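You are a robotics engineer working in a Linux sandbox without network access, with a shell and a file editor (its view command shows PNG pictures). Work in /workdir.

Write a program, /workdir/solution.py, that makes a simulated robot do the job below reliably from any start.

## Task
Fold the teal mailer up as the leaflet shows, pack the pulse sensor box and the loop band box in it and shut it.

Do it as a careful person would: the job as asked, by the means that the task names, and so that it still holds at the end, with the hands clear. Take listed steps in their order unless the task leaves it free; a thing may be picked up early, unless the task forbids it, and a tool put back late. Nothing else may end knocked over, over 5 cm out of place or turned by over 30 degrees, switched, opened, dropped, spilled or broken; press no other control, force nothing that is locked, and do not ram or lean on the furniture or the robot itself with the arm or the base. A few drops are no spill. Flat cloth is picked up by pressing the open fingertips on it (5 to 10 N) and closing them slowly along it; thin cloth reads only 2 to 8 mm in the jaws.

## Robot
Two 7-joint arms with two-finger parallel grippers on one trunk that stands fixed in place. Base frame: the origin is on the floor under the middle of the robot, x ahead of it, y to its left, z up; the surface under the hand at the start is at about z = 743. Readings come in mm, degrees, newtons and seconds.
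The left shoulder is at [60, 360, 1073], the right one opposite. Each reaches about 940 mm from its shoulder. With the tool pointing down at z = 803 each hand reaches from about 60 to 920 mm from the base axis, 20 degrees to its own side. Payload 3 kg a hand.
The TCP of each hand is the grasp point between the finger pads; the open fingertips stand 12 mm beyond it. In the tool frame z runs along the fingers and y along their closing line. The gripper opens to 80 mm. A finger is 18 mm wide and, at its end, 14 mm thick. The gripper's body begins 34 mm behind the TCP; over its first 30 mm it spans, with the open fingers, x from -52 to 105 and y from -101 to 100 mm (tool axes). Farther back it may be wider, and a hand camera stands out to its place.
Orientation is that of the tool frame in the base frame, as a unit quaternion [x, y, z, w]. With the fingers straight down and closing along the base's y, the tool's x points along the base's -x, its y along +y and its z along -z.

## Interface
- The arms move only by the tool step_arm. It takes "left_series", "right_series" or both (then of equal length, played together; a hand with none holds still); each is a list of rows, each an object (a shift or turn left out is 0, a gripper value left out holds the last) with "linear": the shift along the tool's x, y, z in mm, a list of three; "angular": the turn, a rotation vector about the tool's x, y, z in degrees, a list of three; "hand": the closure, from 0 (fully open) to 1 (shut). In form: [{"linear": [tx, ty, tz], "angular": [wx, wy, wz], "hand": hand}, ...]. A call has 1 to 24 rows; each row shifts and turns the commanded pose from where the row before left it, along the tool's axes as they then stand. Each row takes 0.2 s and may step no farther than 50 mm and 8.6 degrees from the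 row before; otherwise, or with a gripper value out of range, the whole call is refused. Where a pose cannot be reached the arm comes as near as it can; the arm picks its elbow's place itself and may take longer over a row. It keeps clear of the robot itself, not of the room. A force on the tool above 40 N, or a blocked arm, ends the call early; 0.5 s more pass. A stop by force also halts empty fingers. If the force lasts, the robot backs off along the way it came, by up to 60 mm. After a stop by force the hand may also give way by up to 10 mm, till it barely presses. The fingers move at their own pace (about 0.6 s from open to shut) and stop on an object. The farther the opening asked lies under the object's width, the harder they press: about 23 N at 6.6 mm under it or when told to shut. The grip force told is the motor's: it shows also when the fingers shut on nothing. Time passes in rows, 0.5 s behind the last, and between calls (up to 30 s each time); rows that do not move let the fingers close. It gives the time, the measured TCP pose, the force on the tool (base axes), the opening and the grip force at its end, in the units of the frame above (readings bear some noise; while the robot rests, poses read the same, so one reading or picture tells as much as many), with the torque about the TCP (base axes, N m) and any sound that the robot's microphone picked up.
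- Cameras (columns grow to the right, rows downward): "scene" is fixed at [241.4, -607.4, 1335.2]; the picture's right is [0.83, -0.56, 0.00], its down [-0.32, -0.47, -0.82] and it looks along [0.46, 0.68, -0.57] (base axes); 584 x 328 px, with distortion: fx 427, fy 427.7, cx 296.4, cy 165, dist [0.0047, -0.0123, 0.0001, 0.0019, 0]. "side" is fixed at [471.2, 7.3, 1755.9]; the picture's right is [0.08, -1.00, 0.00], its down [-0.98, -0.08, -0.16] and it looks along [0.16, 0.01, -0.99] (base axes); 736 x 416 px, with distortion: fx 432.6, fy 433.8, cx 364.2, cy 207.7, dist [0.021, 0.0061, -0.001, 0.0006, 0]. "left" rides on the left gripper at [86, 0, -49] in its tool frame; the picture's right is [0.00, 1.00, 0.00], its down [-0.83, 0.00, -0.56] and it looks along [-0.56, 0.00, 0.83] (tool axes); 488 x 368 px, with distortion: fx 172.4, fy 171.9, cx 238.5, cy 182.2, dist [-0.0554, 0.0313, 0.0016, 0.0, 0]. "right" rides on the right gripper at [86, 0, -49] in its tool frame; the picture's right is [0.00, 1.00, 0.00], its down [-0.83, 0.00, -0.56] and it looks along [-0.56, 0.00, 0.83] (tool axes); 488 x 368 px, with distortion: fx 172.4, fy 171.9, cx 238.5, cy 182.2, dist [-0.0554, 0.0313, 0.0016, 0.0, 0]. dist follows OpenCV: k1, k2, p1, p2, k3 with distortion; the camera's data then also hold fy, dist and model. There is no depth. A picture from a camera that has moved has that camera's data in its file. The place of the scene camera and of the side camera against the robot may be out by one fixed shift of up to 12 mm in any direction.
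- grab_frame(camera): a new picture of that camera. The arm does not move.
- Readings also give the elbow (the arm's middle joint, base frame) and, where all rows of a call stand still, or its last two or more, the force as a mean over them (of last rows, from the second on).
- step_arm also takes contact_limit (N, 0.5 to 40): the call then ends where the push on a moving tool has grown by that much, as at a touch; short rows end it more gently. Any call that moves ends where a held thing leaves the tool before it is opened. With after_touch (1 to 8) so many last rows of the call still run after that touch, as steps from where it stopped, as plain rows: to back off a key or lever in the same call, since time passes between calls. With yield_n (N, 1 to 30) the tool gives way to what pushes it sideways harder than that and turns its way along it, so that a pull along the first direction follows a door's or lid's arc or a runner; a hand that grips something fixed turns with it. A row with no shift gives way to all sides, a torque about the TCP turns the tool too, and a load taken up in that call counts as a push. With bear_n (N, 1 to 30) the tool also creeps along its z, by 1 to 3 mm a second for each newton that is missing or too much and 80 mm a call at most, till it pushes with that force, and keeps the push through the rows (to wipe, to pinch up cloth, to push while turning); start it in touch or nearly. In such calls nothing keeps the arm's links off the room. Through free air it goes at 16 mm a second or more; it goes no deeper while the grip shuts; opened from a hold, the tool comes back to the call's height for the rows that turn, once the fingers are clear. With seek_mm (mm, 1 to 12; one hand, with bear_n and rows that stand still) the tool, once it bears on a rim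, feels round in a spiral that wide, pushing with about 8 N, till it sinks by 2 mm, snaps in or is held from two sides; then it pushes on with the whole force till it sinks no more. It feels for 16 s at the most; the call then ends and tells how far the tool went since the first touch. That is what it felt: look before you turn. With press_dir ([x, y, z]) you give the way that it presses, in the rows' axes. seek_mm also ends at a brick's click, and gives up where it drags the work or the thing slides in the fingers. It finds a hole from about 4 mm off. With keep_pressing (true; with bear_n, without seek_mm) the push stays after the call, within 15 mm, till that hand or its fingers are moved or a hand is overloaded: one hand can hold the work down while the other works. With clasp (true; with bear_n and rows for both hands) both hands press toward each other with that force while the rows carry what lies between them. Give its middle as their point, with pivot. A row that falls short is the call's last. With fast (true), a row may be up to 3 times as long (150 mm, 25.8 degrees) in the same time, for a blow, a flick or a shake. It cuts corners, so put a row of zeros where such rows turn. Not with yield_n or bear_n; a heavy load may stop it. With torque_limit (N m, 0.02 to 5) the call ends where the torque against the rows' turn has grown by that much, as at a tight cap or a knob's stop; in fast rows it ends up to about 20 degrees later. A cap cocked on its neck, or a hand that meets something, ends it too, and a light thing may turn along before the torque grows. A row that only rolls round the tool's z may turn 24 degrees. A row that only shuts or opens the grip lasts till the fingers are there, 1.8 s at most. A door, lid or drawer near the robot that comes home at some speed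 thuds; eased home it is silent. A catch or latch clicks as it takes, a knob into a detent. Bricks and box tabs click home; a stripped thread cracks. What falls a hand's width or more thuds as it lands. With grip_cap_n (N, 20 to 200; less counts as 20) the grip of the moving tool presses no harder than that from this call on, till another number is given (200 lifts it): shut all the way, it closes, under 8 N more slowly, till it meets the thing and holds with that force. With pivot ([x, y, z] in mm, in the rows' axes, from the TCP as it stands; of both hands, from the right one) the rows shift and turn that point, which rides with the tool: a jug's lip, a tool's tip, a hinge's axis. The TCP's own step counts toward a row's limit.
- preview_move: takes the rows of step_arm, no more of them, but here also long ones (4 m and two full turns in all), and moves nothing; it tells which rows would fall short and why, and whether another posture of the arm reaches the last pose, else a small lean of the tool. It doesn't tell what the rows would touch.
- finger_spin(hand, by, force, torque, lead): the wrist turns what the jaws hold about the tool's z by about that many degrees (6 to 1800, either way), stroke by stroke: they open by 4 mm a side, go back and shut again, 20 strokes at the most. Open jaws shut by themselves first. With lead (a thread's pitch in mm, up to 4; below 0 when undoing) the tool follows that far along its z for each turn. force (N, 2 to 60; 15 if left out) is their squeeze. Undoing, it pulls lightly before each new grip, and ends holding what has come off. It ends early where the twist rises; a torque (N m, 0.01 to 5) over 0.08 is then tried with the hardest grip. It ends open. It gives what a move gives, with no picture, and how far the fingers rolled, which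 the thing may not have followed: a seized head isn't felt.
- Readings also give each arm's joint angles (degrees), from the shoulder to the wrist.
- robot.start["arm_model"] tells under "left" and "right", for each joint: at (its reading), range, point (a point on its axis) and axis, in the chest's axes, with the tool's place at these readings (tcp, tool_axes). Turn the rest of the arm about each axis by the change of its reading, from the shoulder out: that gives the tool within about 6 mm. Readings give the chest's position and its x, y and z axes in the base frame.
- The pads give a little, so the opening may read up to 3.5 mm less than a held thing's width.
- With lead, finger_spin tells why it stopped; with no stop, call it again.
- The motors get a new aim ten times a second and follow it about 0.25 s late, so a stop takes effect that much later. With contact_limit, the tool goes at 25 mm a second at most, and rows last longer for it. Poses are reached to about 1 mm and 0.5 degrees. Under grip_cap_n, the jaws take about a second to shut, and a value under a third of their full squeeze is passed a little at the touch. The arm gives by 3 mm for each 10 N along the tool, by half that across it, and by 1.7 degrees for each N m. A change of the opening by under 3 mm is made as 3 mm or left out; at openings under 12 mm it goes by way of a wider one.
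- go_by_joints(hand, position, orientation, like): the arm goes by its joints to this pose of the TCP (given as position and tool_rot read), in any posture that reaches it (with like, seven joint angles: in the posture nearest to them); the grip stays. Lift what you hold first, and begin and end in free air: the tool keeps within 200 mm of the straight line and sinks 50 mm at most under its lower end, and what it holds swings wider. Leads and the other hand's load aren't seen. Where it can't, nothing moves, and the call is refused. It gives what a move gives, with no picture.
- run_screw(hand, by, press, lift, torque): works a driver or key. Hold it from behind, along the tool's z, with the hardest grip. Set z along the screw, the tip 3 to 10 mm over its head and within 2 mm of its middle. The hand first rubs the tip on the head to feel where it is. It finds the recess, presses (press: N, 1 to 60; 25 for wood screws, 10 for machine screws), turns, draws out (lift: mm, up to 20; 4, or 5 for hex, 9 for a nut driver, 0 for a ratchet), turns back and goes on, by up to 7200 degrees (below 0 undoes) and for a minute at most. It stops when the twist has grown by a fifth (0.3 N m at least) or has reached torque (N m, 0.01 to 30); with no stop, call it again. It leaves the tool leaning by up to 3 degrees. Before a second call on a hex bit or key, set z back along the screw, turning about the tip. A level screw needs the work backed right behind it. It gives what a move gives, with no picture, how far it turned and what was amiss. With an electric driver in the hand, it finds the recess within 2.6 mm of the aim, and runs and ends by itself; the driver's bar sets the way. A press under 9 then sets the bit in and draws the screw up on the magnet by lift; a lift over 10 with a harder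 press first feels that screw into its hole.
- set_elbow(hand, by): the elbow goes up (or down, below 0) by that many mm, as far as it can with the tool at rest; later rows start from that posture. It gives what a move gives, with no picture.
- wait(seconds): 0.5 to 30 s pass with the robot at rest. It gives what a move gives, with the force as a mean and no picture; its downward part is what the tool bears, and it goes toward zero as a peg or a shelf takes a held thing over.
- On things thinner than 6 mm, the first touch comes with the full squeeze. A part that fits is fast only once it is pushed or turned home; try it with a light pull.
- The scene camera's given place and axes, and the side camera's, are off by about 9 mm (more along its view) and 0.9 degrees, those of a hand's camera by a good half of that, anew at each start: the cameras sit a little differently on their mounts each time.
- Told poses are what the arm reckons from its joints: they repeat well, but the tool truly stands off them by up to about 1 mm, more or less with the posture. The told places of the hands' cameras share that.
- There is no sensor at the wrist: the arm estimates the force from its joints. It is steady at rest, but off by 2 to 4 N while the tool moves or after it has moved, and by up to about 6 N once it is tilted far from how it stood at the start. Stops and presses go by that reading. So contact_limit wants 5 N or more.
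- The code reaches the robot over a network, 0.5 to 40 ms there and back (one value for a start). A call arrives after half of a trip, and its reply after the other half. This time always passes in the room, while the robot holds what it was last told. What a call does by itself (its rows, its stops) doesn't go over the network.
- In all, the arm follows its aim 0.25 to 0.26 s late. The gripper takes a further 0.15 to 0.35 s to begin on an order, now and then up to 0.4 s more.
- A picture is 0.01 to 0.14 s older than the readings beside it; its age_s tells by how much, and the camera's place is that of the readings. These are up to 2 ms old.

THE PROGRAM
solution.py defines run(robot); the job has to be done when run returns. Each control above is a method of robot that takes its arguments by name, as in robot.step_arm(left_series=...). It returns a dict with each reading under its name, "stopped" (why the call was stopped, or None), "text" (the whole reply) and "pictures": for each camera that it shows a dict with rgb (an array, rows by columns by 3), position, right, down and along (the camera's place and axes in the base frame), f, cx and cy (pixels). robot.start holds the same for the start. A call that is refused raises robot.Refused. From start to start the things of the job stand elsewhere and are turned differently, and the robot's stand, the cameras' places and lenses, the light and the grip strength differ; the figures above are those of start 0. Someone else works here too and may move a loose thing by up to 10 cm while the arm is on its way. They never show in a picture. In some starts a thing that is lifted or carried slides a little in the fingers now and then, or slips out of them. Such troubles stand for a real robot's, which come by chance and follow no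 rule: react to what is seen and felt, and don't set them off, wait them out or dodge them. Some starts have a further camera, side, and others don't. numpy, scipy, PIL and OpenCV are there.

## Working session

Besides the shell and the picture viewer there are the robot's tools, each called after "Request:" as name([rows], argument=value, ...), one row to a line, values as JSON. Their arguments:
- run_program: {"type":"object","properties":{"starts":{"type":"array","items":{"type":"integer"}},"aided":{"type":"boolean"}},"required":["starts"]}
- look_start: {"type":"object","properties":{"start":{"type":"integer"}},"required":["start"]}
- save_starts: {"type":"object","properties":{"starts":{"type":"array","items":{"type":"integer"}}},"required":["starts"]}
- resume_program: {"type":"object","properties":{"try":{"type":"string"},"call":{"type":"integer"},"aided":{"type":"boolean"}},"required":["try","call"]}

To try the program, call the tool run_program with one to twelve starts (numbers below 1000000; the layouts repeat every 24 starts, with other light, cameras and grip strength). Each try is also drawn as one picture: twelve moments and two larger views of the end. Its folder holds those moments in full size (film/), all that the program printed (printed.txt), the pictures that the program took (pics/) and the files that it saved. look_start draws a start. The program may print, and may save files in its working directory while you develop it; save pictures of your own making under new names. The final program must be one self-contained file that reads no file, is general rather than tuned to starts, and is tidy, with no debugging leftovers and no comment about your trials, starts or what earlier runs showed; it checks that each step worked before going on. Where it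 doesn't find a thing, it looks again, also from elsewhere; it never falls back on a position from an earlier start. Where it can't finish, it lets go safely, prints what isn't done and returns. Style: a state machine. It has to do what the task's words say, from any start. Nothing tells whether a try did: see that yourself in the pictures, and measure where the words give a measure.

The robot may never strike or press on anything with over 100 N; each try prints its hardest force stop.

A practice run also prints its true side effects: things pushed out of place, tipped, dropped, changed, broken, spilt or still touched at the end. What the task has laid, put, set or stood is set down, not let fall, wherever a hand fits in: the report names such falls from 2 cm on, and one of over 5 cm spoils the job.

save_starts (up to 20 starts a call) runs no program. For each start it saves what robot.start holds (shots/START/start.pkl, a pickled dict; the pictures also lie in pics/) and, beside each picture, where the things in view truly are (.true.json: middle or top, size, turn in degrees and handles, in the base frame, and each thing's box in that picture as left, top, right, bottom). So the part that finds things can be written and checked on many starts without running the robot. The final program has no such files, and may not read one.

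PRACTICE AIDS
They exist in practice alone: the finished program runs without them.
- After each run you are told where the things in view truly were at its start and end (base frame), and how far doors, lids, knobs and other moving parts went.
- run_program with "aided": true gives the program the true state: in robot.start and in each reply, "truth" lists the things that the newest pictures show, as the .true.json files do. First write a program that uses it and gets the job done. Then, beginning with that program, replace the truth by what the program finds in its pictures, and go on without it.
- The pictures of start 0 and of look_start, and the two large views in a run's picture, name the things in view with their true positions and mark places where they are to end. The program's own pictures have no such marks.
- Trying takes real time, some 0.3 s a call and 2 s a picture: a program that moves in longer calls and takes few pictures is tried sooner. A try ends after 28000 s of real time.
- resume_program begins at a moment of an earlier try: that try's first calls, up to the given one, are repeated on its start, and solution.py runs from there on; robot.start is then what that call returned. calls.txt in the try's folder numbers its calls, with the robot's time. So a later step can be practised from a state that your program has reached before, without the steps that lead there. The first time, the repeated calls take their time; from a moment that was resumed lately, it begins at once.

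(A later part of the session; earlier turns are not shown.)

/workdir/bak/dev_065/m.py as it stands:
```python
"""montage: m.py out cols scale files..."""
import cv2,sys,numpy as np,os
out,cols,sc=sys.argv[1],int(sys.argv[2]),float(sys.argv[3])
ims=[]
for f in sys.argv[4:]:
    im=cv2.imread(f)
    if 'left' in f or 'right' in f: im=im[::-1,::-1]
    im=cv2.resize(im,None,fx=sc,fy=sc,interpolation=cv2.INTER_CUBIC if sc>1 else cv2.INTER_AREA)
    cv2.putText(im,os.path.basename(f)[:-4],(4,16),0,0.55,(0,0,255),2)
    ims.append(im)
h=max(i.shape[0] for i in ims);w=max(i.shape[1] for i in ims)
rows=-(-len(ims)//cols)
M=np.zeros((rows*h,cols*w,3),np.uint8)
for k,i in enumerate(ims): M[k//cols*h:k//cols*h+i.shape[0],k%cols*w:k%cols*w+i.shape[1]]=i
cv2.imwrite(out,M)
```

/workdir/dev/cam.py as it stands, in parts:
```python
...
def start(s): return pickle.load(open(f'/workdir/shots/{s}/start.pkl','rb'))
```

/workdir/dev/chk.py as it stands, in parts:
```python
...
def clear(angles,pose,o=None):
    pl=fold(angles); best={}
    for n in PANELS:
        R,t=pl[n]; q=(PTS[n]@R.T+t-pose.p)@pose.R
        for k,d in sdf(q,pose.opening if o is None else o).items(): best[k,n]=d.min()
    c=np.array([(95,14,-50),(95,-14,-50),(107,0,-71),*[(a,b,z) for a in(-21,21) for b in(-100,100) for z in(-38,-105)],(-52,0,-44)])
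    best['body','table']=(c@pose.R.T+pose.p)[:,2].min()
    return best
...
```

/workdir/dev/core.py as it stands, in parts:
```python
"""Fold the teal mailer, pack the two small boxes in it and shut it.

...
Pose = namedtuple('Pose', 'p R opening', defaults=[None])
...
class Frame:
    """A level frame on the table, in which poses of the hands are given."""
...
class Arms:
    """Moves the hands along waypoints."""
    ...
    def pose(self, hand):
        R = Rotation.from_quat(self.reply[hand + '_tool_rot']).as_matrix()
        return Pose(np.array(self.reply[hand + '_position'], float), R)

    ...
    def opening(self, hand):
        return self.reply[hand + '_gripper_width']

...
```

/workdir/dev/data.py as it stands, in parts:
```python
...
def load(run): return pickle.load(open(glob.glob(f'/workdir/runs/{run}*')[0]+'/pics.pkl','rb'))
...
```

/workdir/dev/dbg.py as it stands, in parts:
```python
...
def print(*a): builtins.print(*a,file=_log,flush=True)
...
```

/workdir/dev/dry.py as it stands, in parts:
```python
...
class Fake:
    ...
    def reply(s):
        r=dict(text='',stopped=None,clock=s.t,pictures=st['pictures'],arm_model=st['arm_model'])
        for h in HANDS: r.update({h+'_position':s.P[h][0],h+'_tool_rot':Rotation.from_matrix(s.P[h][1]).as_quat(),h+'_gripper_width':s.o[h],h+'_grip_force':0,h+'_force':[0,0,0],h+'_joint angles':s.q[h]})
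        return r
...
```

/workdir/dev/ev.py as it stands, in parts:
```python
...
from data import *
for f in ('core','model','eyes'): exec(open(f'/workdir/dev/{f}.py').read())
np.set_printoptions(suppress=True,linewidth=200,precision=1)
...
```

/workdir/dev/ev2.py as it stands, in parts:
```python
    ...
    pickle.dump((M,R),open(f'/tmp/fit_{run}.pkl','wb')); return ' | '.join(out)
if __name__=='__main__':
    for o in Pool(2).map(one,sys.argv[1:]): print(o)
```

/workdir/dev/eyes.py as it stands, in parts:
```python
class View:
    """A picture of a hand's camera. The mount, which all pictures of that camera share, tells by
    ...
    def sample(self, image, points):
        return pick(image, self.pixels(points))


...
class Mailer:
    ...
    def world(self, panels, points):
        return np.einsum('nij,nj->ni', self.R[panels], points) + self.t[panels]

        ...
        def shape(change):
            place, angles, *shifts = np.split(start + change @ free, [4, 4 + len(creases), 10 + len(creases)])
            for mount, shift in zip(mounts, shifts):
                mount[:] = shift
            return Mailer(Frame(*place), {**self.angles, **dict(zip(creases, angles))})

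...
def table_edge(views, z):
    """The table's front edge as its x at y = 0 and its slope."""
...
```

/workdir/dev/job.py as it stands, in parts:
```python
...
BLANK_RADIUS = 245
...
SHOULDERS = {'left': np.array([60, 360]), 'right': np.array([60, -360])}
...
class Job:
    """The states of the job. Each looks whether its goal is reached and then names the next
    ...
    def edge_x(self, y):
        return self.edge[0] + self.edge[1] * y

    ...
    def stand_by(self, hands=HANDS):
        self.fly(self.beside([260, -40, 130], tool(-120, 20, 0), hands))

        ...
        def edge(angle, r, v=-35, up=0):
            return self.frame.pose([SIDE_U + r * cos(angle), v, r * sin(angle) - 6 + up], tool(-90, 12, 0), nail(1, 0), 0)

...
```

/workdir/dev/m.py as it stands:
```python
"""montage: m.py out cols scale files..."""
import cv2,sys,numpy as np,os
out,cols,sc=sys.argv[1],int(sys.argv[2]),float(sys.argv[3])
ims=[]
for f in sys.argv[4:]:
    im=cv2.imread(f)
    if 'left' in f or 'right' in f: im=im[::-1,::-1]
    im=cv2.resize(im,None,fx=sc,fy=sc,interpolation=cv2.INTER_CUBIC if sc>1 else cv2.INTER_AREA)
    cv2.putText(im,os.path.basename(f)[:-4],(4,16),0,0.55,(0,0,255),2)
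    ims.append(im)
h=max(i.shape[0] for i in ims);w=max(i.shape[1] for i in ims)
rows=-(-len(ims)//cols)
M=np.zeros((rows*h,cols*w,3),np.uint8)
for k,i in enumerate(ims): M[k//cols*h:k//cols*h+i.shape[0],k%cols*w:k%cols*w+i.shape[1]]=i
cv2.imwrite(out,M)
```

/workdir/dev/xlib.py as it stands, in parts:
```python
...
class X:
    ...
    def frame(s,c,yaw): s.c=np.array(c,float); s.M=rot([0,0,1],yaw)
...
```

```bash
cd /workdir && cat > /tmp/k.py <<'E'
import pickle,numpy as np,cv2,glob
np.set_printoptions(suppress=True,precision=0,linewidth=200)
def rot(axis, degrees): return cv2.Rodrigues(np.array(axis, float) * np.radians(degrees))[0]
st=pickle.load(open('/workdir/shots/0/start.pkl','rb'))
def chain(M,q):
    R=np.eye(3); t=np.zeros(3); pt=[]
    for a,p,dq in zip(M['axis'],M['point'],np.array(q)-np.array(M['at'])):
        pt.append(R@p+t); r=rot(a,dq); t=t+R@(p-r@np.array(p)); R=R@r
    return np.array(pt+[R@M['tcp']+t])+[0,0,1073]
M=st['arm_model']['right']; print(M['range'])
print(chain(M,[-100,31,88,152,6,39,35]))
for d in sorted(glob.glob('/workdir/shots/*'),key=lambda s:int(s.split('/')[-1])):
    s=pickle.load(open(d+'/start.pkl','rb')); print(d.split('/')[-1],{k:np.array(v['position']) for k,v in s['pictures'].items() if k in('scene','side')},np.array(s['left_joint angles']),np.array(s['right_joint angles']))
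E
python3 /tmp/k.py | sed 's/array//g' | cut -c1-200; ls runs/066_start28/pics | head
```

```text
[[-164.0, 164.0], [-99.0, 99.0], [-164.0, 164.0], [6.0, 174.0], [-164.0, 164.0], [-33.0, 179.0], [-209.0, 119.0]]
[[  60. -360. 1073.]
 [  60. -360. 1073.]
 [  32. -520. 1344.]
 [ 112. -537. 1342.]
 [ 387. -436. 1080.]
 [ 387. -436. 1080.]
 [ 463. -388.  975.]
 [ 454. -329.  895.]]
0 {'scene': ([ 241., -607., 1335.]), 'side': ([ 471.,    7., 1756.])} [  6. -25.   8. 144.   4.  61.  12.] [ 19.  -9.   6. 132.   1.  58.  24.]
1 {'scene': ([ 455., -518., 1596.]), 'side': ([ 581.,  140., 1783.])} [  7.   4.   5. 117.  -0.  59.  12.] [ 12. -12.   7. 134.   2.  58.  18.]
2 {'scene': ([ 901.,  537., 1627.]), 'side': ([ 474., -165., 1741.])} [ -2. -11.   0. 141.   0.  50.  -2.] [ 20.   3.   5. 128.  -0.  49.  26.]
3 {'scene': ([ 652.,  597., 1482.]), 'side': ([ 476.,  -49., 1758.])} [ 13.  -2.   5. 124.   0.  59.  18.] [ 10.   4.   6. 129.  -0.  47.  16.]
4 {'scene': ([ 478.,  552., 1566.]), 'side': ([ 475., -146., 1770.])} [ 10.  -2.   8. 137.   1.  45.  17.] [ 11.  -8.   6. 136.   1.  52.  16.]
5 {'scene': ([ 383.,  598., 1430.]), 'side': ([ 472., -144., 1696.])} [  4.  -3.   7. 126.   0.  57.  11.] [ 12.  13.   5. 114.  -1.  53.  17.]
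6 {'scene': ([ 847., -638., 1392.]), 'side': ([  63., -526., 1144.])} [ 19.  -3.   5. 131.   0.  52.  24.] [ 12.  -6.   6. 133.   1.  53.  17.]
7 {'scene': ([ 122.,  628., 1374.]), 'side': ([ 451.,  177., 1745.])} [  4. -19.   5. 142.   2.  57.   7.] [18. 14.  6. 97. -1. 69. 25.]
8 {'scene': ([ 770.,  553., 1569.]), 'side': ([ 529., -162., 1736.])} [  4. -13.   5. 141.   1.  52.   8.] [ 10.   0.   5. 130.   0.  49.  15.]
9 {'scene': ([ 464., -546., 1491.]), 'side': ([ 301.,  -85., 2060.])} [  2.  -2.   1. 123.   0.  59.   3.] [ 11.  20.   5. 106.  -2.  53.  16.]
10 {'scene': ([ 928.,  494., 1541.]), 'side': ([  45.,  574., 1171.])} [  6.   6.   2. 121.  -0.  52.   8.] [  3.  -7.   3. 130.   0.  57.   6.]
11 {'scene': ([1009., -521., 1414.]), 'side': ([ 431.,   99., 1714.])} [  6. -12.   5. 144.   2.  48.  10.] [  7.  11.   5. 115.  -1.  54.  12.]
12 {'scene': ([1004., -479., 1559.]), 'side': ([ 311., -222., 2038.])} [ 20.  -7.   5. 132.   1.  56.  24.] [  2.   2.  -0. 128.   0.  50.   2.]
13 {'scene': ([1021.,  299., 1584.]), 'side': ([  36.,  538., 1222.])} [ 30.  -1.   4. 133.   0.  49.  34.] [ -4. -10.   1. 140.   0.  50.  -3.]
14 {'scene': ([ 450., -104., 1803.]), 'side': ([ 908.,   84., 2143.])} [  1. -15.   1. 135.   0.  60.   2.] [ 13.  19.   5. 102.  -2.  59.  19.]
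15 {'scene': ([ 927., -507., 1554.]), 'side': ([ 418.,  475., 1842.])} [-46. -14.  -2. 150.  -1.  44. -48.] [ 15.  -7.   6. 141.   1.  46.  20.]
16 {'scene': ([ 994.,  551., 1444.]), 'side': ([ 499.,  -48., 1739.])} [  4.  -2.   6. 133.   0.  50.  10.] [  5.  -1.   5. 119.   0.  61.  10.]
17 {'scene': ([ 870., -619., 1512.]), 'side': ([  28., -569., 1272.])} [  4.   5.   3. 114.  -0.  61.   7.] [ 17.  -2.   4. 120.   0.  62.  22.]
18 {'scene': ([ 745., -417., 1595.]), 'side': ([ 511.,  105., 1746.])} [  0.  -6.   1. 138.   0.  48.   1.] [ 21.  -5.   5. 132.   1.  52.  25.]
19 {'scene': ([ 428.,  563., 1542.]), 'side': ([ 460.,    4., 1780.])} [  7. -14.   7. 142.   2.  52.  12.] [  8. -14.   7. 141.   2.  53.  14.]
20 {'scene': ([ 327., -170., 2016.]), 'side': ([ 915.,  -80., 2016.])} [-23. -17.  -3. 148.  -1.  49. -25.] [-60. -46.   0. 156.   0.  69. -60.]
21 {'scene': ([1072., -373., 1558.]), 'side': ([ 463., -124., 1753.])} [ -3.  -4.   0. 135.   0.  50.  -2.] [ 22.   6.   5. 120.  -1.  54.  26.]
22 {'scene': ([ 268.,  593., 1397.]), 'side': ([ 476., -310., 1766.])} [ 19.  -7.   5. 133.   1.  54.  24.] [  8. -22.   7. 145.   3.  57.  12.]
23 {'scene': ([ 282.,  680., 1498.]), 'side': ([ 503.,  104., 1779.])} [  4.   1.  -0. 119.   0.  60.   4.] [ 30.  -3.   4. 131.   0.  52.  34.]
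000_left.json
000_left.png
000_right.json
000_right.png
000_scene.json
000_scene.png
000_side.json
000_side.png
004_left.json
004_left.png
```

```bash
cd /workdir && for r in runs/065_start28 runs/066_start*; do python3 -c "
import json,sys
for c in('scene','side'):
    try: print('$r',c,json.load(open('$r/pics/000_'+c+'.json'))['position'])
    except Exception as e: print('$r',c,'none')
"; done; python3 dev/m.py /tmp/a.png 2 1 runs/066_start28/pics/000_scene.png runs/066_start28/pics/000_side.png; ls runs/066_start28/film
```

```text
runs/065_start28 scene [970.0, -473.8, 1561.5]
runs/065_start28 side [472.3, 33.0, 1786.8]
runs/066_start28 scene [970.0, -473.8, 1561.5]
runs/066_start28 side [472.3, 33.0, 1786.8]
runs/066_start49 scene [461.5, 235.1, 1921.0]
runs/066_start49 side [802.9, -254.6, 1882.6]
runs/066_start60 scene [995.1, -570.8, 1499.1]
runs/066_start60 side [196.2, -714.7, 1151.7]
runs/066_start67 scene [1064.4, 244.7, 1641.5]
runs/066_start67 side [146.2, 24.7, 2054.2]
00_0s.png
01_22s.png
02_33s.png
03_51s.png
04_67s.png
05_84s.png
06_95s.png
07_116s.png
08_130s.png
09_153s.png
10_173s.png
11_201s.png
```

View /tmp/a.png

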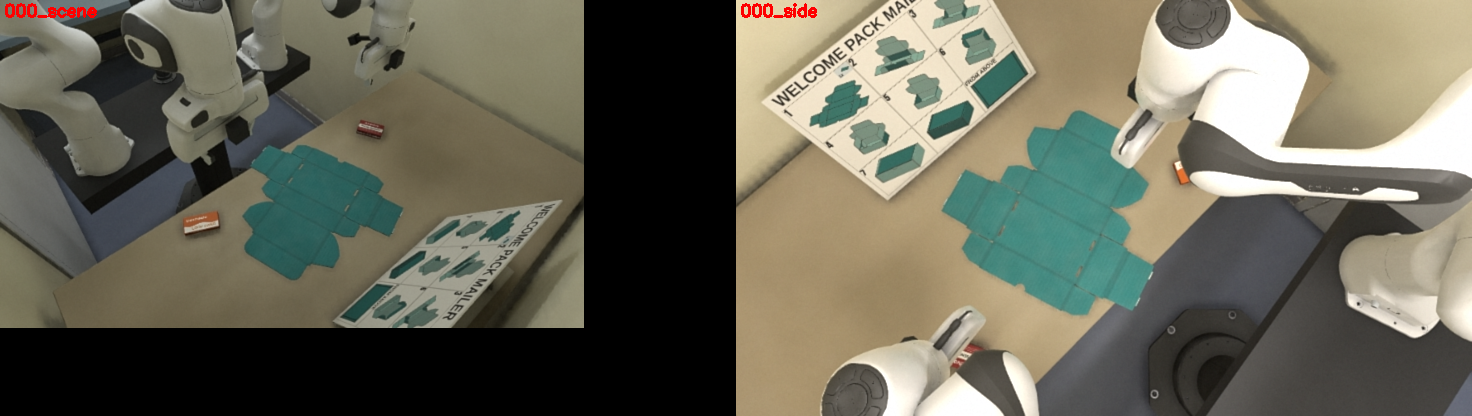

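```bash
cd /workdir && python3 dev/m.py /tmp/a.png 4 0.68 $(for i in $(seq 0 23); do ls shots/$i/pics/*scene.png; done) ; python3 -c "
import cv2; print(cv2.imread('/tmp/a.png').shape)"
```

```text
(1338, 1588, 3)
```

View /tmp/a.png

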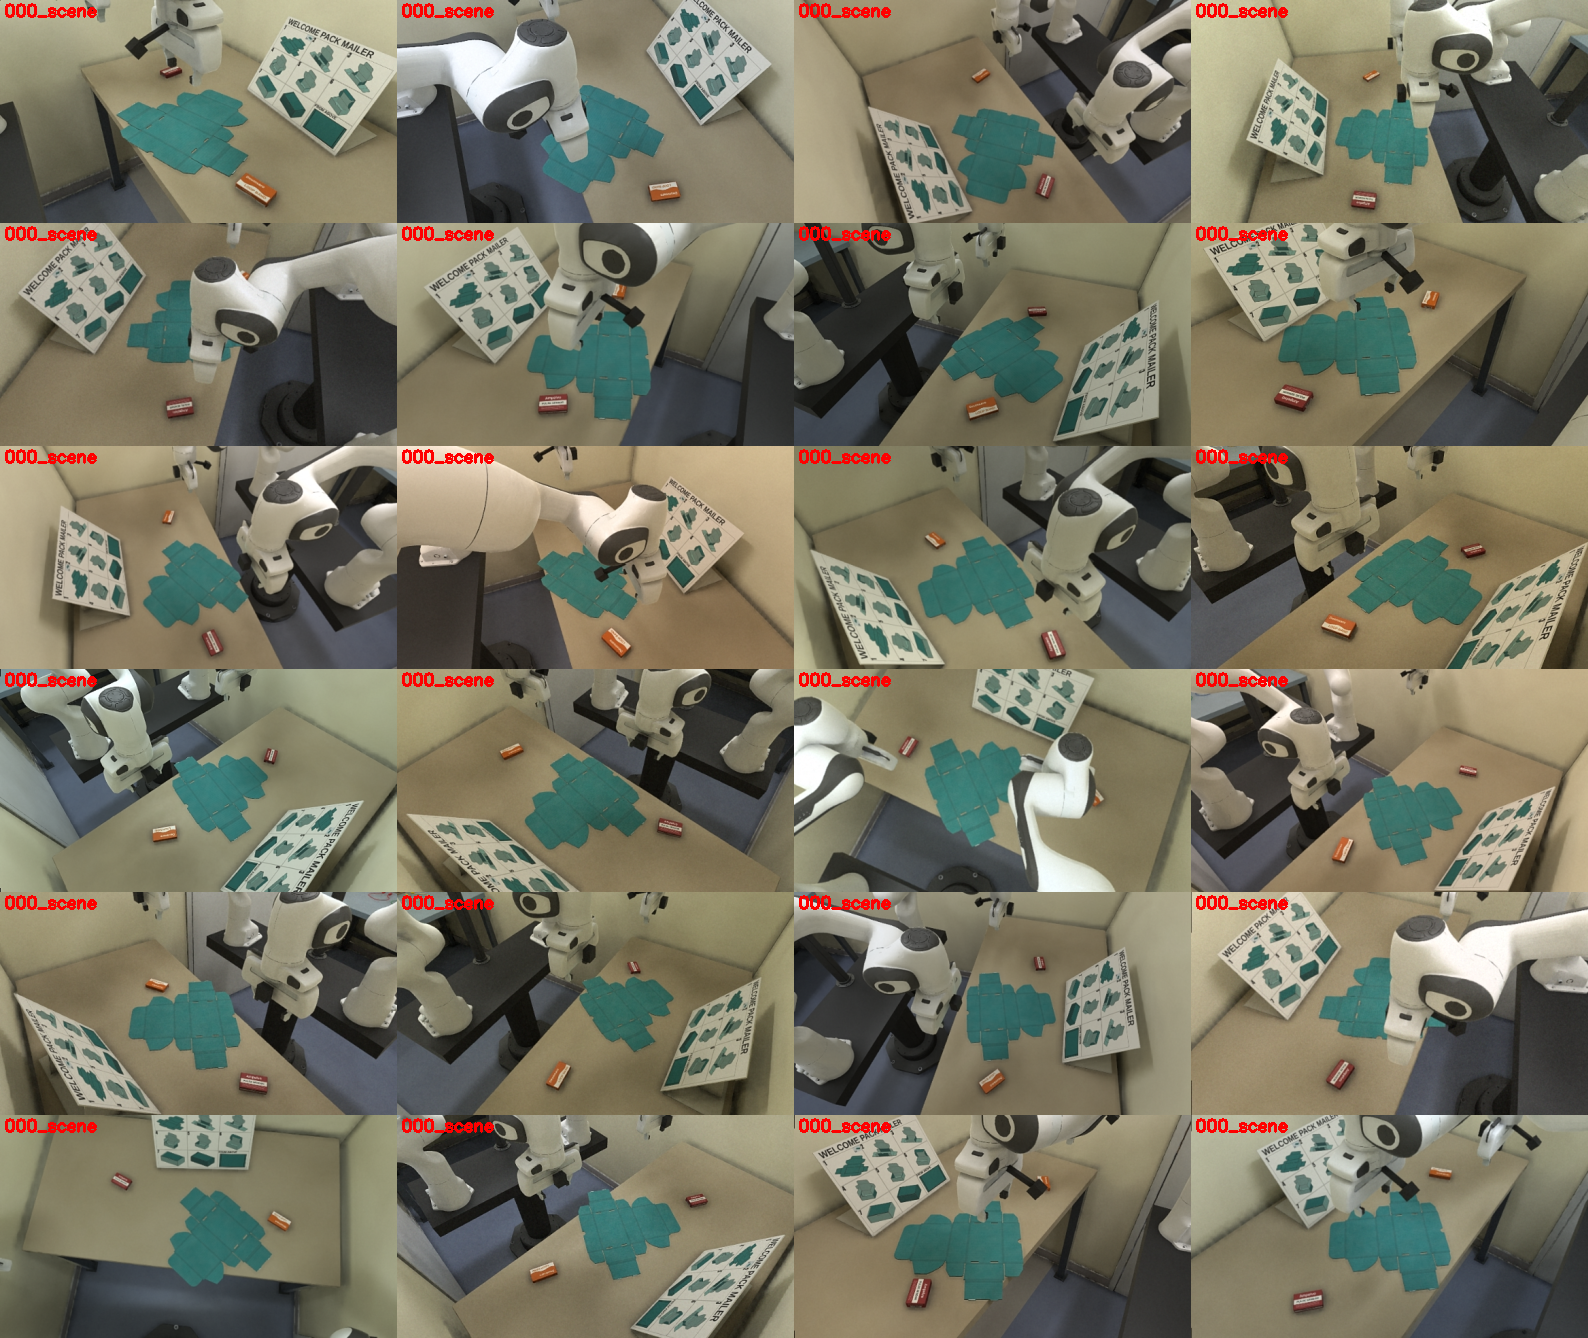

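```bash
cd /workdir && cat > /tmp/o.py <<'E'
import pickle,numpy as np,cv2,glob
out=[]
for n in range(24):
    s=pickle.load(open(f'shots/{n}/start.pkl','rb'))
    xs=np.arange(1150,330,-5.); ys=np.arange(950,-950,-5.)
    G=np.stack(np.broadcast_arrays(xs[:,None],ys,740.),-1); im=np.zeros(G.shape,np.uint8); bw=np.zeros(G.shape[:2])
    for c in('scene','side','left','right'):
        p=s['pictures'].get(c)
        if p is None: continue
        d=(G-p['position'])@np.array([p['right'],p['down'],p['along']]).T
        uv,_=cv2.projectPoints(d.reshape(-1,3),np.zeros(3),np.zeros(3),np.array([[p['f'],0,p['cx']],[0,p['f'],p['cy']],[0,0,1]]),np.array(p['dist']))
        a=cv2.remap(np.array(p['rgb'])[...,::-1].copy(),uv.reshape(*G.shape[:2],2).astype(np.float32),None,1)
        w=(a.sum(-1)>0)*(d[...,2]>0)*(1+(a[...,2]>1.15*a[...,0])+.1*(c in('scene','side')))
        im[w>bw]=a[w>bw]; bw=np.maximum(w,bw)
    for y in(-800,-700,-600,600,700,800): cv2.line(im,(int((950-y)/5),120),(int((950-y)/5),164),(0,0,255) if abs(y)==700 else (255,255,255))
    cv2.putText(im,str(n),(180,160),0,.5,(0,255,255)); out.append(im)
cv2.imwrite('/tmp/a.png',np.vstack([np.hstack(out[i:i+4]) for i in range(0,24,4)]))
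E
python3 /tmp/o.py
```

```text
(no output)
```

View /tmp/a.png

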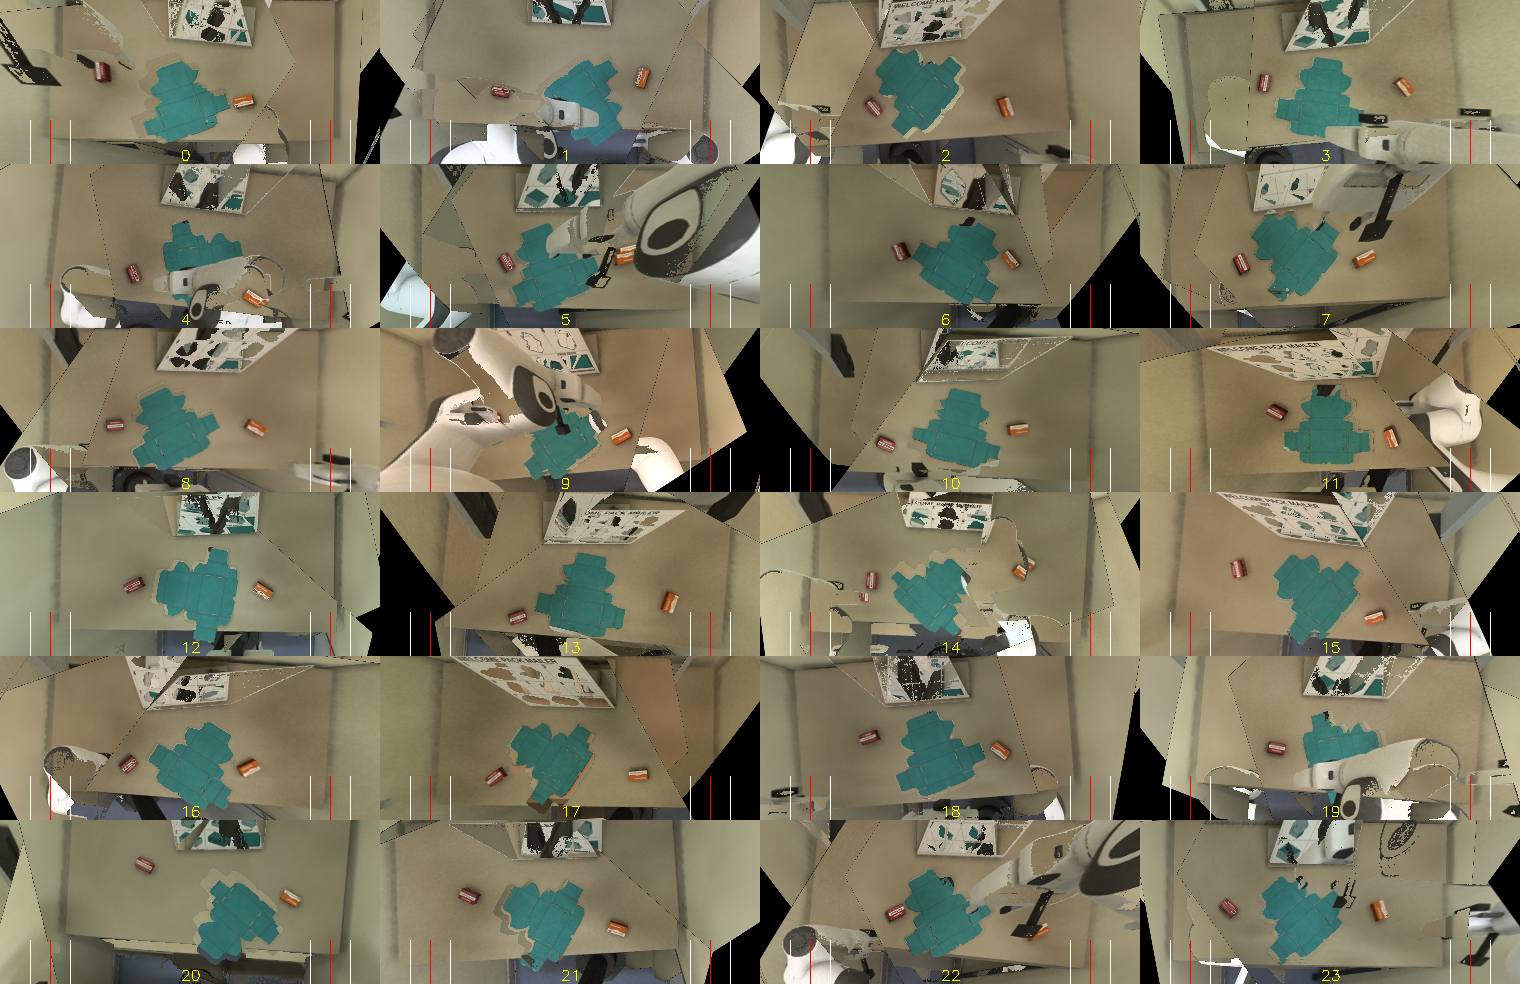

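```bash
cd /workdir; cat dev/data.py; ls runs/*/pics.pkl | wc -l; cat > /tmp/o2.py <<'E'
import pickle,glob
exec(''.join(open(f'/workdir/dev/{f}.py').read() for f in('core','model','eyes')))
def V(p): return View(p[2],Pose(np.array(p[5][p[1]+'_position']),Rotation.from_quat(p[5][p[1]+'_tool_rot']).as_matrix()),p[5][p[1]+'_gripper_width'],np.zeros(6))
def sets():
    for f in sorted(glob.glob('/workdir/runs/06[4-9]*/pics.pkl')+glob.glob('/workdir/runs/0[7-9]*/pics.pkl')):
        P=[p for p in pickle.load(open(f,'rb')) if p[4]=='survey']
        if len(P)>=4: yield f.split('/')[-2],[V(p) for p in P[:4]],(P[0][3]['teal mailer']['centre'][2]-1.5 if P[0][3] else float(re.search(r'at \[\s*\S+\s+\S+\s+([\d.]+)',open(f[:-8]+'log.txt').read())[1]))
if __name__=='__main__':
    out=[]
    for n,views,z in sets():
        xs=np.arange(900,380,-5.); ys=np.arange(950,-950,-5.); G=np.stack(np.broadcast_arrays(xs[:,None],ys,z),-1); row=[]
        for a,b in(views[:2],views[2:]):
            im=np.hstack([(v.sample(v.rgb*v.clear[...,None],G))[:,s] for v,s in((a,slice(0,190)),(b,slice(190,None)))])[...,::-1].astype(np.uint8).copy()
            for y in(-800,-700,-600,600,700,800): cv2.line(im,(int((950-y)/5),94),(int((950-y)/5),164),(0,0,255) if abs(y)==700 else (255,255,255))
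            cv2.putText(im,n,(140,14),0,.45,(0,255,255)); out.append(im)
    out+=[out[0]*0]*(-len(out)%4)
    cv2.imwrite('/tmp/a.png',np.vstack([np.hstack(out[i:i+4]) for i in range(0,len(out),4)]))
E
python3 /tmp/o2.py
```

```text
import pickle,glob,numpy as np,cv2
def load(run): return pickle.load(open(glob.glob(f'/workdir/runs/{run}*')[0]+'/pics.pkl','rb'))
def mont(ims,cols,out,scale=1):
    ims=[cv2.resize(i,None,fx=scale,fy=scale,interpolation=cv2.INTER_AREA if scale<1 else cv2.INTER_CUBIC) for i in ims]
    h,w=max(i.shape[0] for i in ims),max(i.shape[1] for i in ims); M=np.zeros((h*((len(ims)+cols-1)//cols),w*cols,3),np.uint8)
    for k,i in enumerate(ims): M[k//cols*h:k//cols*h+i.shape[0],k%cols*w:k%cols*w+i.shape[1]]=i if i.ndim==3 else i[...,None]
    cv2.imwrite(out,M[...,::-1])
52
```

View /tmp/a.png

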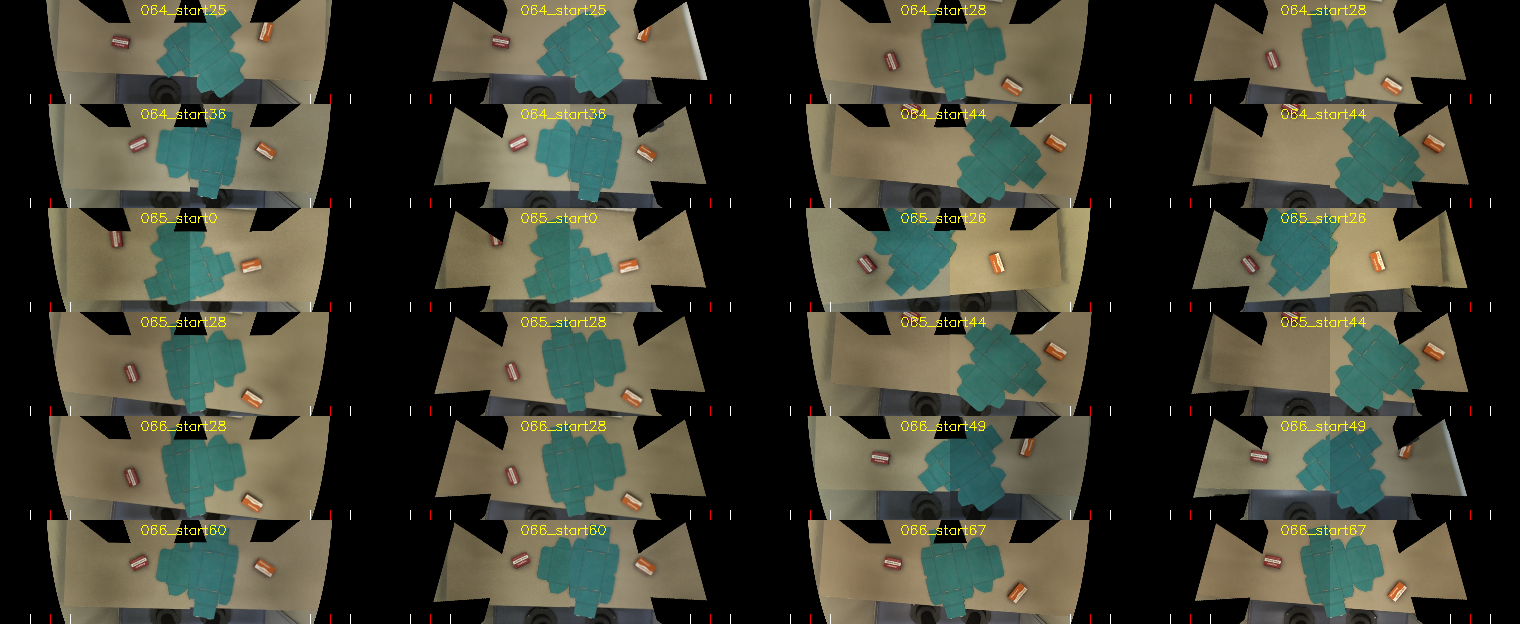

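```bash
cd /workdir && dev/rep eyes.py <<'E'
def box_colour(view, name):
=====
def table_end(views, frame, side):
    """The y at which the table ends at the dark gap before a side wall; the frame lies square to its front edge."""
    us = side * np.arange(440, 701, 2.)
    grid = frame.world(np.stack(np.broadcast_arrays(us, np.arange(-60, 200, 5.)[:, None], 0), -1))
    drops = np.zeros(len(us))
    for view in views:
        light = np.log(view.sample(view.rgb, grid).sum(-1) + 12)
        clear = view.sample(view.clear, grid) == 1
        drop = (light[:, :-6] - light[:, 6:]) * (clear[:, :-6] & clear[:, 6:])
        drops[3:-3] = np.maximum(drops[3:-3], np.percentile(drop, 35, axis=0))
    return frame.world([us[drops.argmax() if drops.max() > 0.04 else -1], 0, 0])[1]


def box_colour(view, name):
E
cat > /tmp/o3.py <<'E'
exec(open('/tmp/o2.py').read().split("if __name__")[0].replace("open(f'/workdir/dev/{f}.py').read()","open(f'/workdir/dev/{f}.py').read().replace('    return frame.world([us[','    print(round(drops.max(),3),end=\" \")\\n    return frame.world([us[')"))
for n,views,z in sets():
    e=table_edge(views,z); f=Frame(e[0]+85,0,z,-90-np.degrees(np.arctan(e[1])))
    print(n,np.round(e,2),[round(table_end(views,f,s)) for s in(-1,1)])
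E
python3 /tmp/o3.py
```

```text
0.185 0.028 064_start25 [5.2e+02 4.0e-02] [665, -699]
0.0 0.005 064_start28 [4.33e+02 1.20e-01] [695, -695]
0.163 0.0 064_start36 [4.65e+02 3.00e-02] [638, -700]
0.188 0.003 064_start44 [4.92e+02 1.00e-01] [601, -697]
0.157 0.0 065_start0 [4.4e+02 2.0e-02] [618, -700]
0.0 0.238 065_start26 [ 4.66e+02 -9.00e-02] [697, -558]
0.002 0.005 065_start28 [4.33e+02 1.30e-01] [695, -695]
0.179 0.007 065_start44 [4.92e+02 1.00e-01] [601, -697]
0.003 0.006 066_start28 [4.33e+02 1.20e-01] [695, -695]
0.173 0.011 066_start49 [5.24e+02 3.00e-02] [678, -700]
0.194 0.001 066_start60 [4.66e+02 3.00e-02] [620, -700]
0.159 0.0 066_start67 [4.69e+02 9.00e-02] [656, -697]
```

```bash
cd /workdir && sed -i 's/drops.max() > 0.04/drops.max() > 0.07/' dev/eyes.py && dev/rep job.py <<'E'
        self.edge = None
=====
        self.edge = None
        self.ends = np.array([-700, 700])   # y of the table's right and left end, where the room's walls are
#####
    def work_frame(self, depth=85, y=-70):
        """A frame that is square to the table's edge, this far behind it."""
        return Frame(self.edge_x(y) + depth, y, self.room.origin[2], -90 - np.degrees(np.arctan(self.edge[1])))
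=====
    def edge_frame(self, depth, y):
        """A frame that is square to the table's edge, this far behind it."""
        return Frame(self.edge_x(y) + depth, y, self.room.origin[2], -90 - np.degrees(np.arctan(self.edge[1])))

    def off_walls(self, y, gap):
        return np.clip(y, *(self.ends + [gap, -gap]))

    def work_frame(self, y=-70):
        """The place for the work, with room for the wrists at both sides."""
        return self.edge_frame(85, self.off_walls(y, 540))
#####
self.work_frame(y=np.clip(
=====
self.work_frame(np.clip(
#####
            self.edge = table_edge(views, self.room.origin[2])
=====
            self.edge = table_edge(views, self.room.origin[2])
            self.ends = np.array([table_end(views, self.edge_frame(85, 0), side) for side in (1, -1)])
#####
            y = min(max(-side * start[1], -side * end[1]) + BLANK_RADIUS + 130, 570) * -side
            spot = self.work_frame(110, y).origin
=====
            y = (max(-side * start[1], -side * end[1]) + BLANK_RADIUS + 130) * -side
            spot = self.edge_frame(110, self.off_walls(y, 135)).origin
#####
self.work_frame(12, 
=====
self.edge_frame(12, 
#####
        swing = np.interp(self.frame.world(place)[0], (790, 890), (0, -24))
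=====
        swing = np.interp(np.linalg.norm(self.frame.world(place)[:2] - SHOULDERS['right']), (760, 855), (0, -24))
E
dev/rep dbg.py <<'E'
                if r[h+'_joint angles'][3]>160 or r[h+'_elbow'][2]<1100: print('  tight',s.calls,h,np.round(r[h+'_joint angles']),r[h+'_elbow'])
=====
                TRACE.append((s.calls,s.__dict__.get('state'),h,r[h+'_joint angles'],r[h+'_elbow'],r[h+'_position']))
#####
class Spy:
=====
TRACE=[]
class Spy:
#####
    pickle.dump(spy.pics,open('pics.pkl','wb'))
=====
    pickle.dump(spy.pics,open('pics.pkl','wb')); pickle.dump(TRACE,open('trace.pkl','wb'))
E
cat > dev/x4.py <<'E'

_go=Arms.go
def go(self,paths,speed=240,turn=42):
    paths={h:[p] if isinstance(p,Pose) else p for h,p in paths.items()}
    rows=self.rows(paths,speed,turn)
    for k in range(0,len(rows),5):
        _go(self,{h:[r[h] for r in rows[k:k+5]] for h in paths})
        if 'right' in paths: print('   r',np.round(self.reply['right_position']),np.round(self.reply['right_elbow']),np.round(self.reply['right_joint angles']))
Arms.go=go
_rf=Job.raise_front
def raise_front(self):
    self.seen_at=self.arms.reply['clock']
    _rf(self); print('after'); self.stand_by()
    for by in (100,100):
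        r=self.robot.set_elbow(hand='right',by=by); print(r['clock'],r['text'][-200:],r['right_elbow'],r['right_joint angles'],r['right_position'])
    raise Stop
Job.raise_front=raise_front
E
dev/mk x4.py 066_start28 raise_front
```

```text
resume 066_start28 call 89
```

Request:
resume_program(try="066_start28", call=89, aided=true)

```text
start 28: the program ran to its end; ended at 195 s after 32 calls; force stops 1, the hardest at 40 N; side effects: none; picture: runs/067_start28/film.png
truly, at the start (base frame, mm): teal mailer middle [632.0, 12.0, 749.0], turned -169.0 degrees; pulse sensor box middle [602.0, 292.0, 757.0], turned 21.0 degrees; teal mailer inside top [633.0, 8.0, 751.0], turned -169.0 degrees; loop band box middle [477.0, -303.0, 756.0], turned 57.0 degrees; teal mailer front wall middle [615.0, 97.0, 749.0], turned to 0.0 degrees (shut 90.0, open 0.0); teal mailer left front ear middle [733.0, 120.0, 749.0], turned to -0.0 degrees (shut 90.0, open 0.0); teal mailer right lid wing middle [559.0, -179.0, 749.0], turned to 0.0 degrees (shut 90.0, open 0.0); teal mailer right front ear middle [498.0, 73.0, 749.0], turned to -0.0 degrees (shut 90.0, open 0.0); teal mailer tuck flap middle [682.0, -237.0, 749.0], turned to -0.0 degrees (shut 90.0, open 0.0); teal mailer lid middle [666.0, -157.0, 749.0], turned to -0.0 degrees (shut 90.0, open 0.0); teal mailer right back ear middle [531.0, -95.0, 749.0], turned to 0.0 degrees (shut 90.0, open 0.0); teal mailer back wall middle [649.0, -73.0, 749.0], turned to -0.0 degrees (shut 90.0, open 0.0); teal mailer left outer wall middle [759.0, 37.0, 749.0], turned to -0.0 degrees (shut 90.0, open 0.0); teal mailer right outer wall middle [506.0, -13.0, 749.0], turned to -0.0 degrees (shut 90.0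, open 0.0); teal mailer left wall top middle [792.0, 44.0, 749.0], turned to 0.0 degrees (shut 90.0, open 0.0); teal mailer right wall top middle [473.0, -20.0, 749.0], turned to -0.0 degrees (shut 90.0, open 0.0)
truly, at the end (base frame, mm): teal mailer middle [518.0, -71.0, 749.0], turned -97.0 degrees; pulse sensor box middle [585.0, 342.0, 757.0], turned 21.0 degrees; teal mailer inside top [522.0, -71.0, 751.0], turned -97.0 degrees; loop band box middle [490.0, -452.0, 756.0], turned 57.0 degrees; teal mailer right inner wall middle [494.0, -265.0, 749.0], turned to 0.1 degrees (shut 90.0, open 0.0); teal mailer left inner wall middle [542.0, 124.0, 750.0], turned to 0.1 degrees (shut 90.0, open 0.0); teal mailer right wall top middle [498.0, -232.0, 749.0], turned to -0.1 degrees (shut 90.0, open 0.0); teal mailer left front ear middle [456.0, 58.0, 770.0], turned to -0.9 degrees (shut 90.0, open 0.0); teal mailer left wall top middle [538.0, 91.0, 749.0], turned to 0.1 degrees (shut 90.0, open 0.0); teal mailer right outer wall middle [502.0, -199.0, 749.0], turned to 0.0 degrees (shut 90.0, open 0.0); teal mailer right front ear middle [427.0, -180.0, 770.0], turned to 0.0 degrees (shut 90.0, open 0.0); teal mailer left outer wall middle [534.0, 57.0, 749.0], turned to 0.0 degrees (shut 90.0, open 0.0); teal mailer right back ear middle [585.0, -200.0, 763.0], turned to 0.0 degrees (shut 90.0, open 0.0); teal mailer left back ear middle [614.0, 38.0, 764.0], turned to 1.1 degrees (shut 90.0, open 0.0); teal mailer right lid wing middle [663.0, -199.0, 805.0], turned to 0.0 degrees (shut 90.0, open 0.0); teal mailer front wall middle [441.0, -61.0, 771.0], turned to 45.8 degrees (shut 90.0, open 0.0)
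truly, parts that move: teal mailer front wall turns from 90 (shut) to 0 (open) degrees: 0 at the start, -3.3 to 94.7 on the way, 45.8 at the end; teal mailer left front ear turns from 90 (shut) to 0 (open) degrees: -0 at the start, -6.5 to 2 on the way, -0.9 at the end; teal mailer right lid wing turns from 90 (shut) to 0 (open) degrees: 0 at the start, 0 to 0 on the way, 0 at the end; teal mailer right front ear turns from 90 (shut) to 0 (open) degrees: -0 at the start, -0 to -0 on the way, 0 at the end; teal mailer tuck flap turns from 90 (shut) to 0 (open) degrees: -0 at the start, -0 to 0.9 on the way, 0.9 at the end; teal mailer lid turns from 90 (shut) to 0 (open) degrees: -0 at the start, -0 to 11.5 on the way, 0.6 at the end; teal mailer right back ear turns from 90 (shut) to 0 (open) degrees: 0 at the start, 0 to 0 on the way, 0 at the end; teal mailer back wall turns from 90 (shut) to 0 (open) degrees: -0 at the start, -0.4 to 71.2 on the way, 28 at the end
```

```bash
cd /workdir && cat runs/067*/log.txt | tr -s ' ' | tr -d '.' | cut -c1-330
```

```text
89 == raise_front t=148 | moved 1,2,-0 y0 t0 | B29
 r [ 442 -314 900] [ 147 -376 1387] [-21 1 12 149 52 60 10]
 r [ 472 -333 889] [ 135 -358 1391] [-16 -2 16 152 37 35 -2]
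 r [ 431 -257 876] [ 111 -333 1394] [ -8 -5 24 160 25 24 -14]
 r [ 390 -182 863] [ 105 -316 1393] [ -7 -5 36 165 -7 12 -8]
 r [ 351 -107 850] [ 136 -314 1387] [-14 2 51 159 -71 16 22]
 r [352 -99 830] [ 175 -316 1376] [-10 10 50 155 -94 27 46]
 r [357 -85 793] [ 233 -297 1343] [ 1 23 48 152 -110 51 64]
 r [359 -78 776] [ 257 -279 1320] [ 7 29 45 150 -114 63 70]
 r [362 -72 761] [ 274 -256 1297] [ 12 35 42 148 -117 73 74]
 r [363 -68 749] [ 284 -238 1277] [ 17 39 39 147 -118 80 76]
 r [406 -74 749] [ 292 -254 1277] [ 13 39 37 144 -123 77 73]
 r [407 -75 766] [ 277 -282 1305] [ 6 33 40 145 -119 62 67]
 r [419 -76 784] [ 269 -330 1322] [ -7 28 42 141 -97 32 38]
 r [438 -79 796] [ 297 -393 1296] [-24 37 54 136 -54 36 -10]
 r [461 -81 799] [ 338 -433 1228] [-29 53 59 119 -31 60 -32]
 r [465 -82 798] [ 347 -436 1209] [-29 57 59 115 -29 66 -34]
111 turned llag 05,24,44 rlag -03,01,19 rgrip 135/4N | moved 1,7,-0 y1 t0 | F95 lf-6
 r [439 -78 796] [ 296 -392 1296] [-24 37 53 136 -53 35 -10]
 r [412 -75 820] [ 242 -346 1344] [-16 22 49 144 -68 26 11]
 r [404 -74 836] [ 225 -347 1355] [-19 19 53 146 -60 26 5]
 r [404 -74 836] [ 225 -347 1355] [-19 19 53 146 -60 26 5]
after
 r [ 429 -167 855] [ 180 -379 1376] [-49 12 71 154 -26 21 2]
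 r [ 454 -258 875] [ 151 -432 1378] [-84 15 91 155 -6 26 11]
 r [ 474 -333 891] [ 127 -469 1374] [-99 19 94 153 2 30 23]
 r [ 474 -333 891] [ 127 -469 1374] [-99 19 94 153 2 30 23]
1945 and out of reach, approached as far as the arm can: row 1
chest position: [01, 00, 10731]
chest axes: [[10, 00, 00], [00, 10, -00001], [00, 00001, 10]]
stops so far: 1, the hardest at 40 N [1311, -4071, 13880] [-1039, 84, 1021, 1526, 226, 317, 85] [4739, -3321, 8908]
1953 ight hand out of reach, approached as far as the arm can: row 1
chest position: [01, -01, 10731]
chest axes: [[10, 00, 00], [00, 10, 00], [00, 00, 10]]
stops so far: 1, the hardest at 40 N [1309, -4080, 13880] [-1039, 84, 1021, 1526, 225, 317, 86] [4740, -3325, 8908]
```

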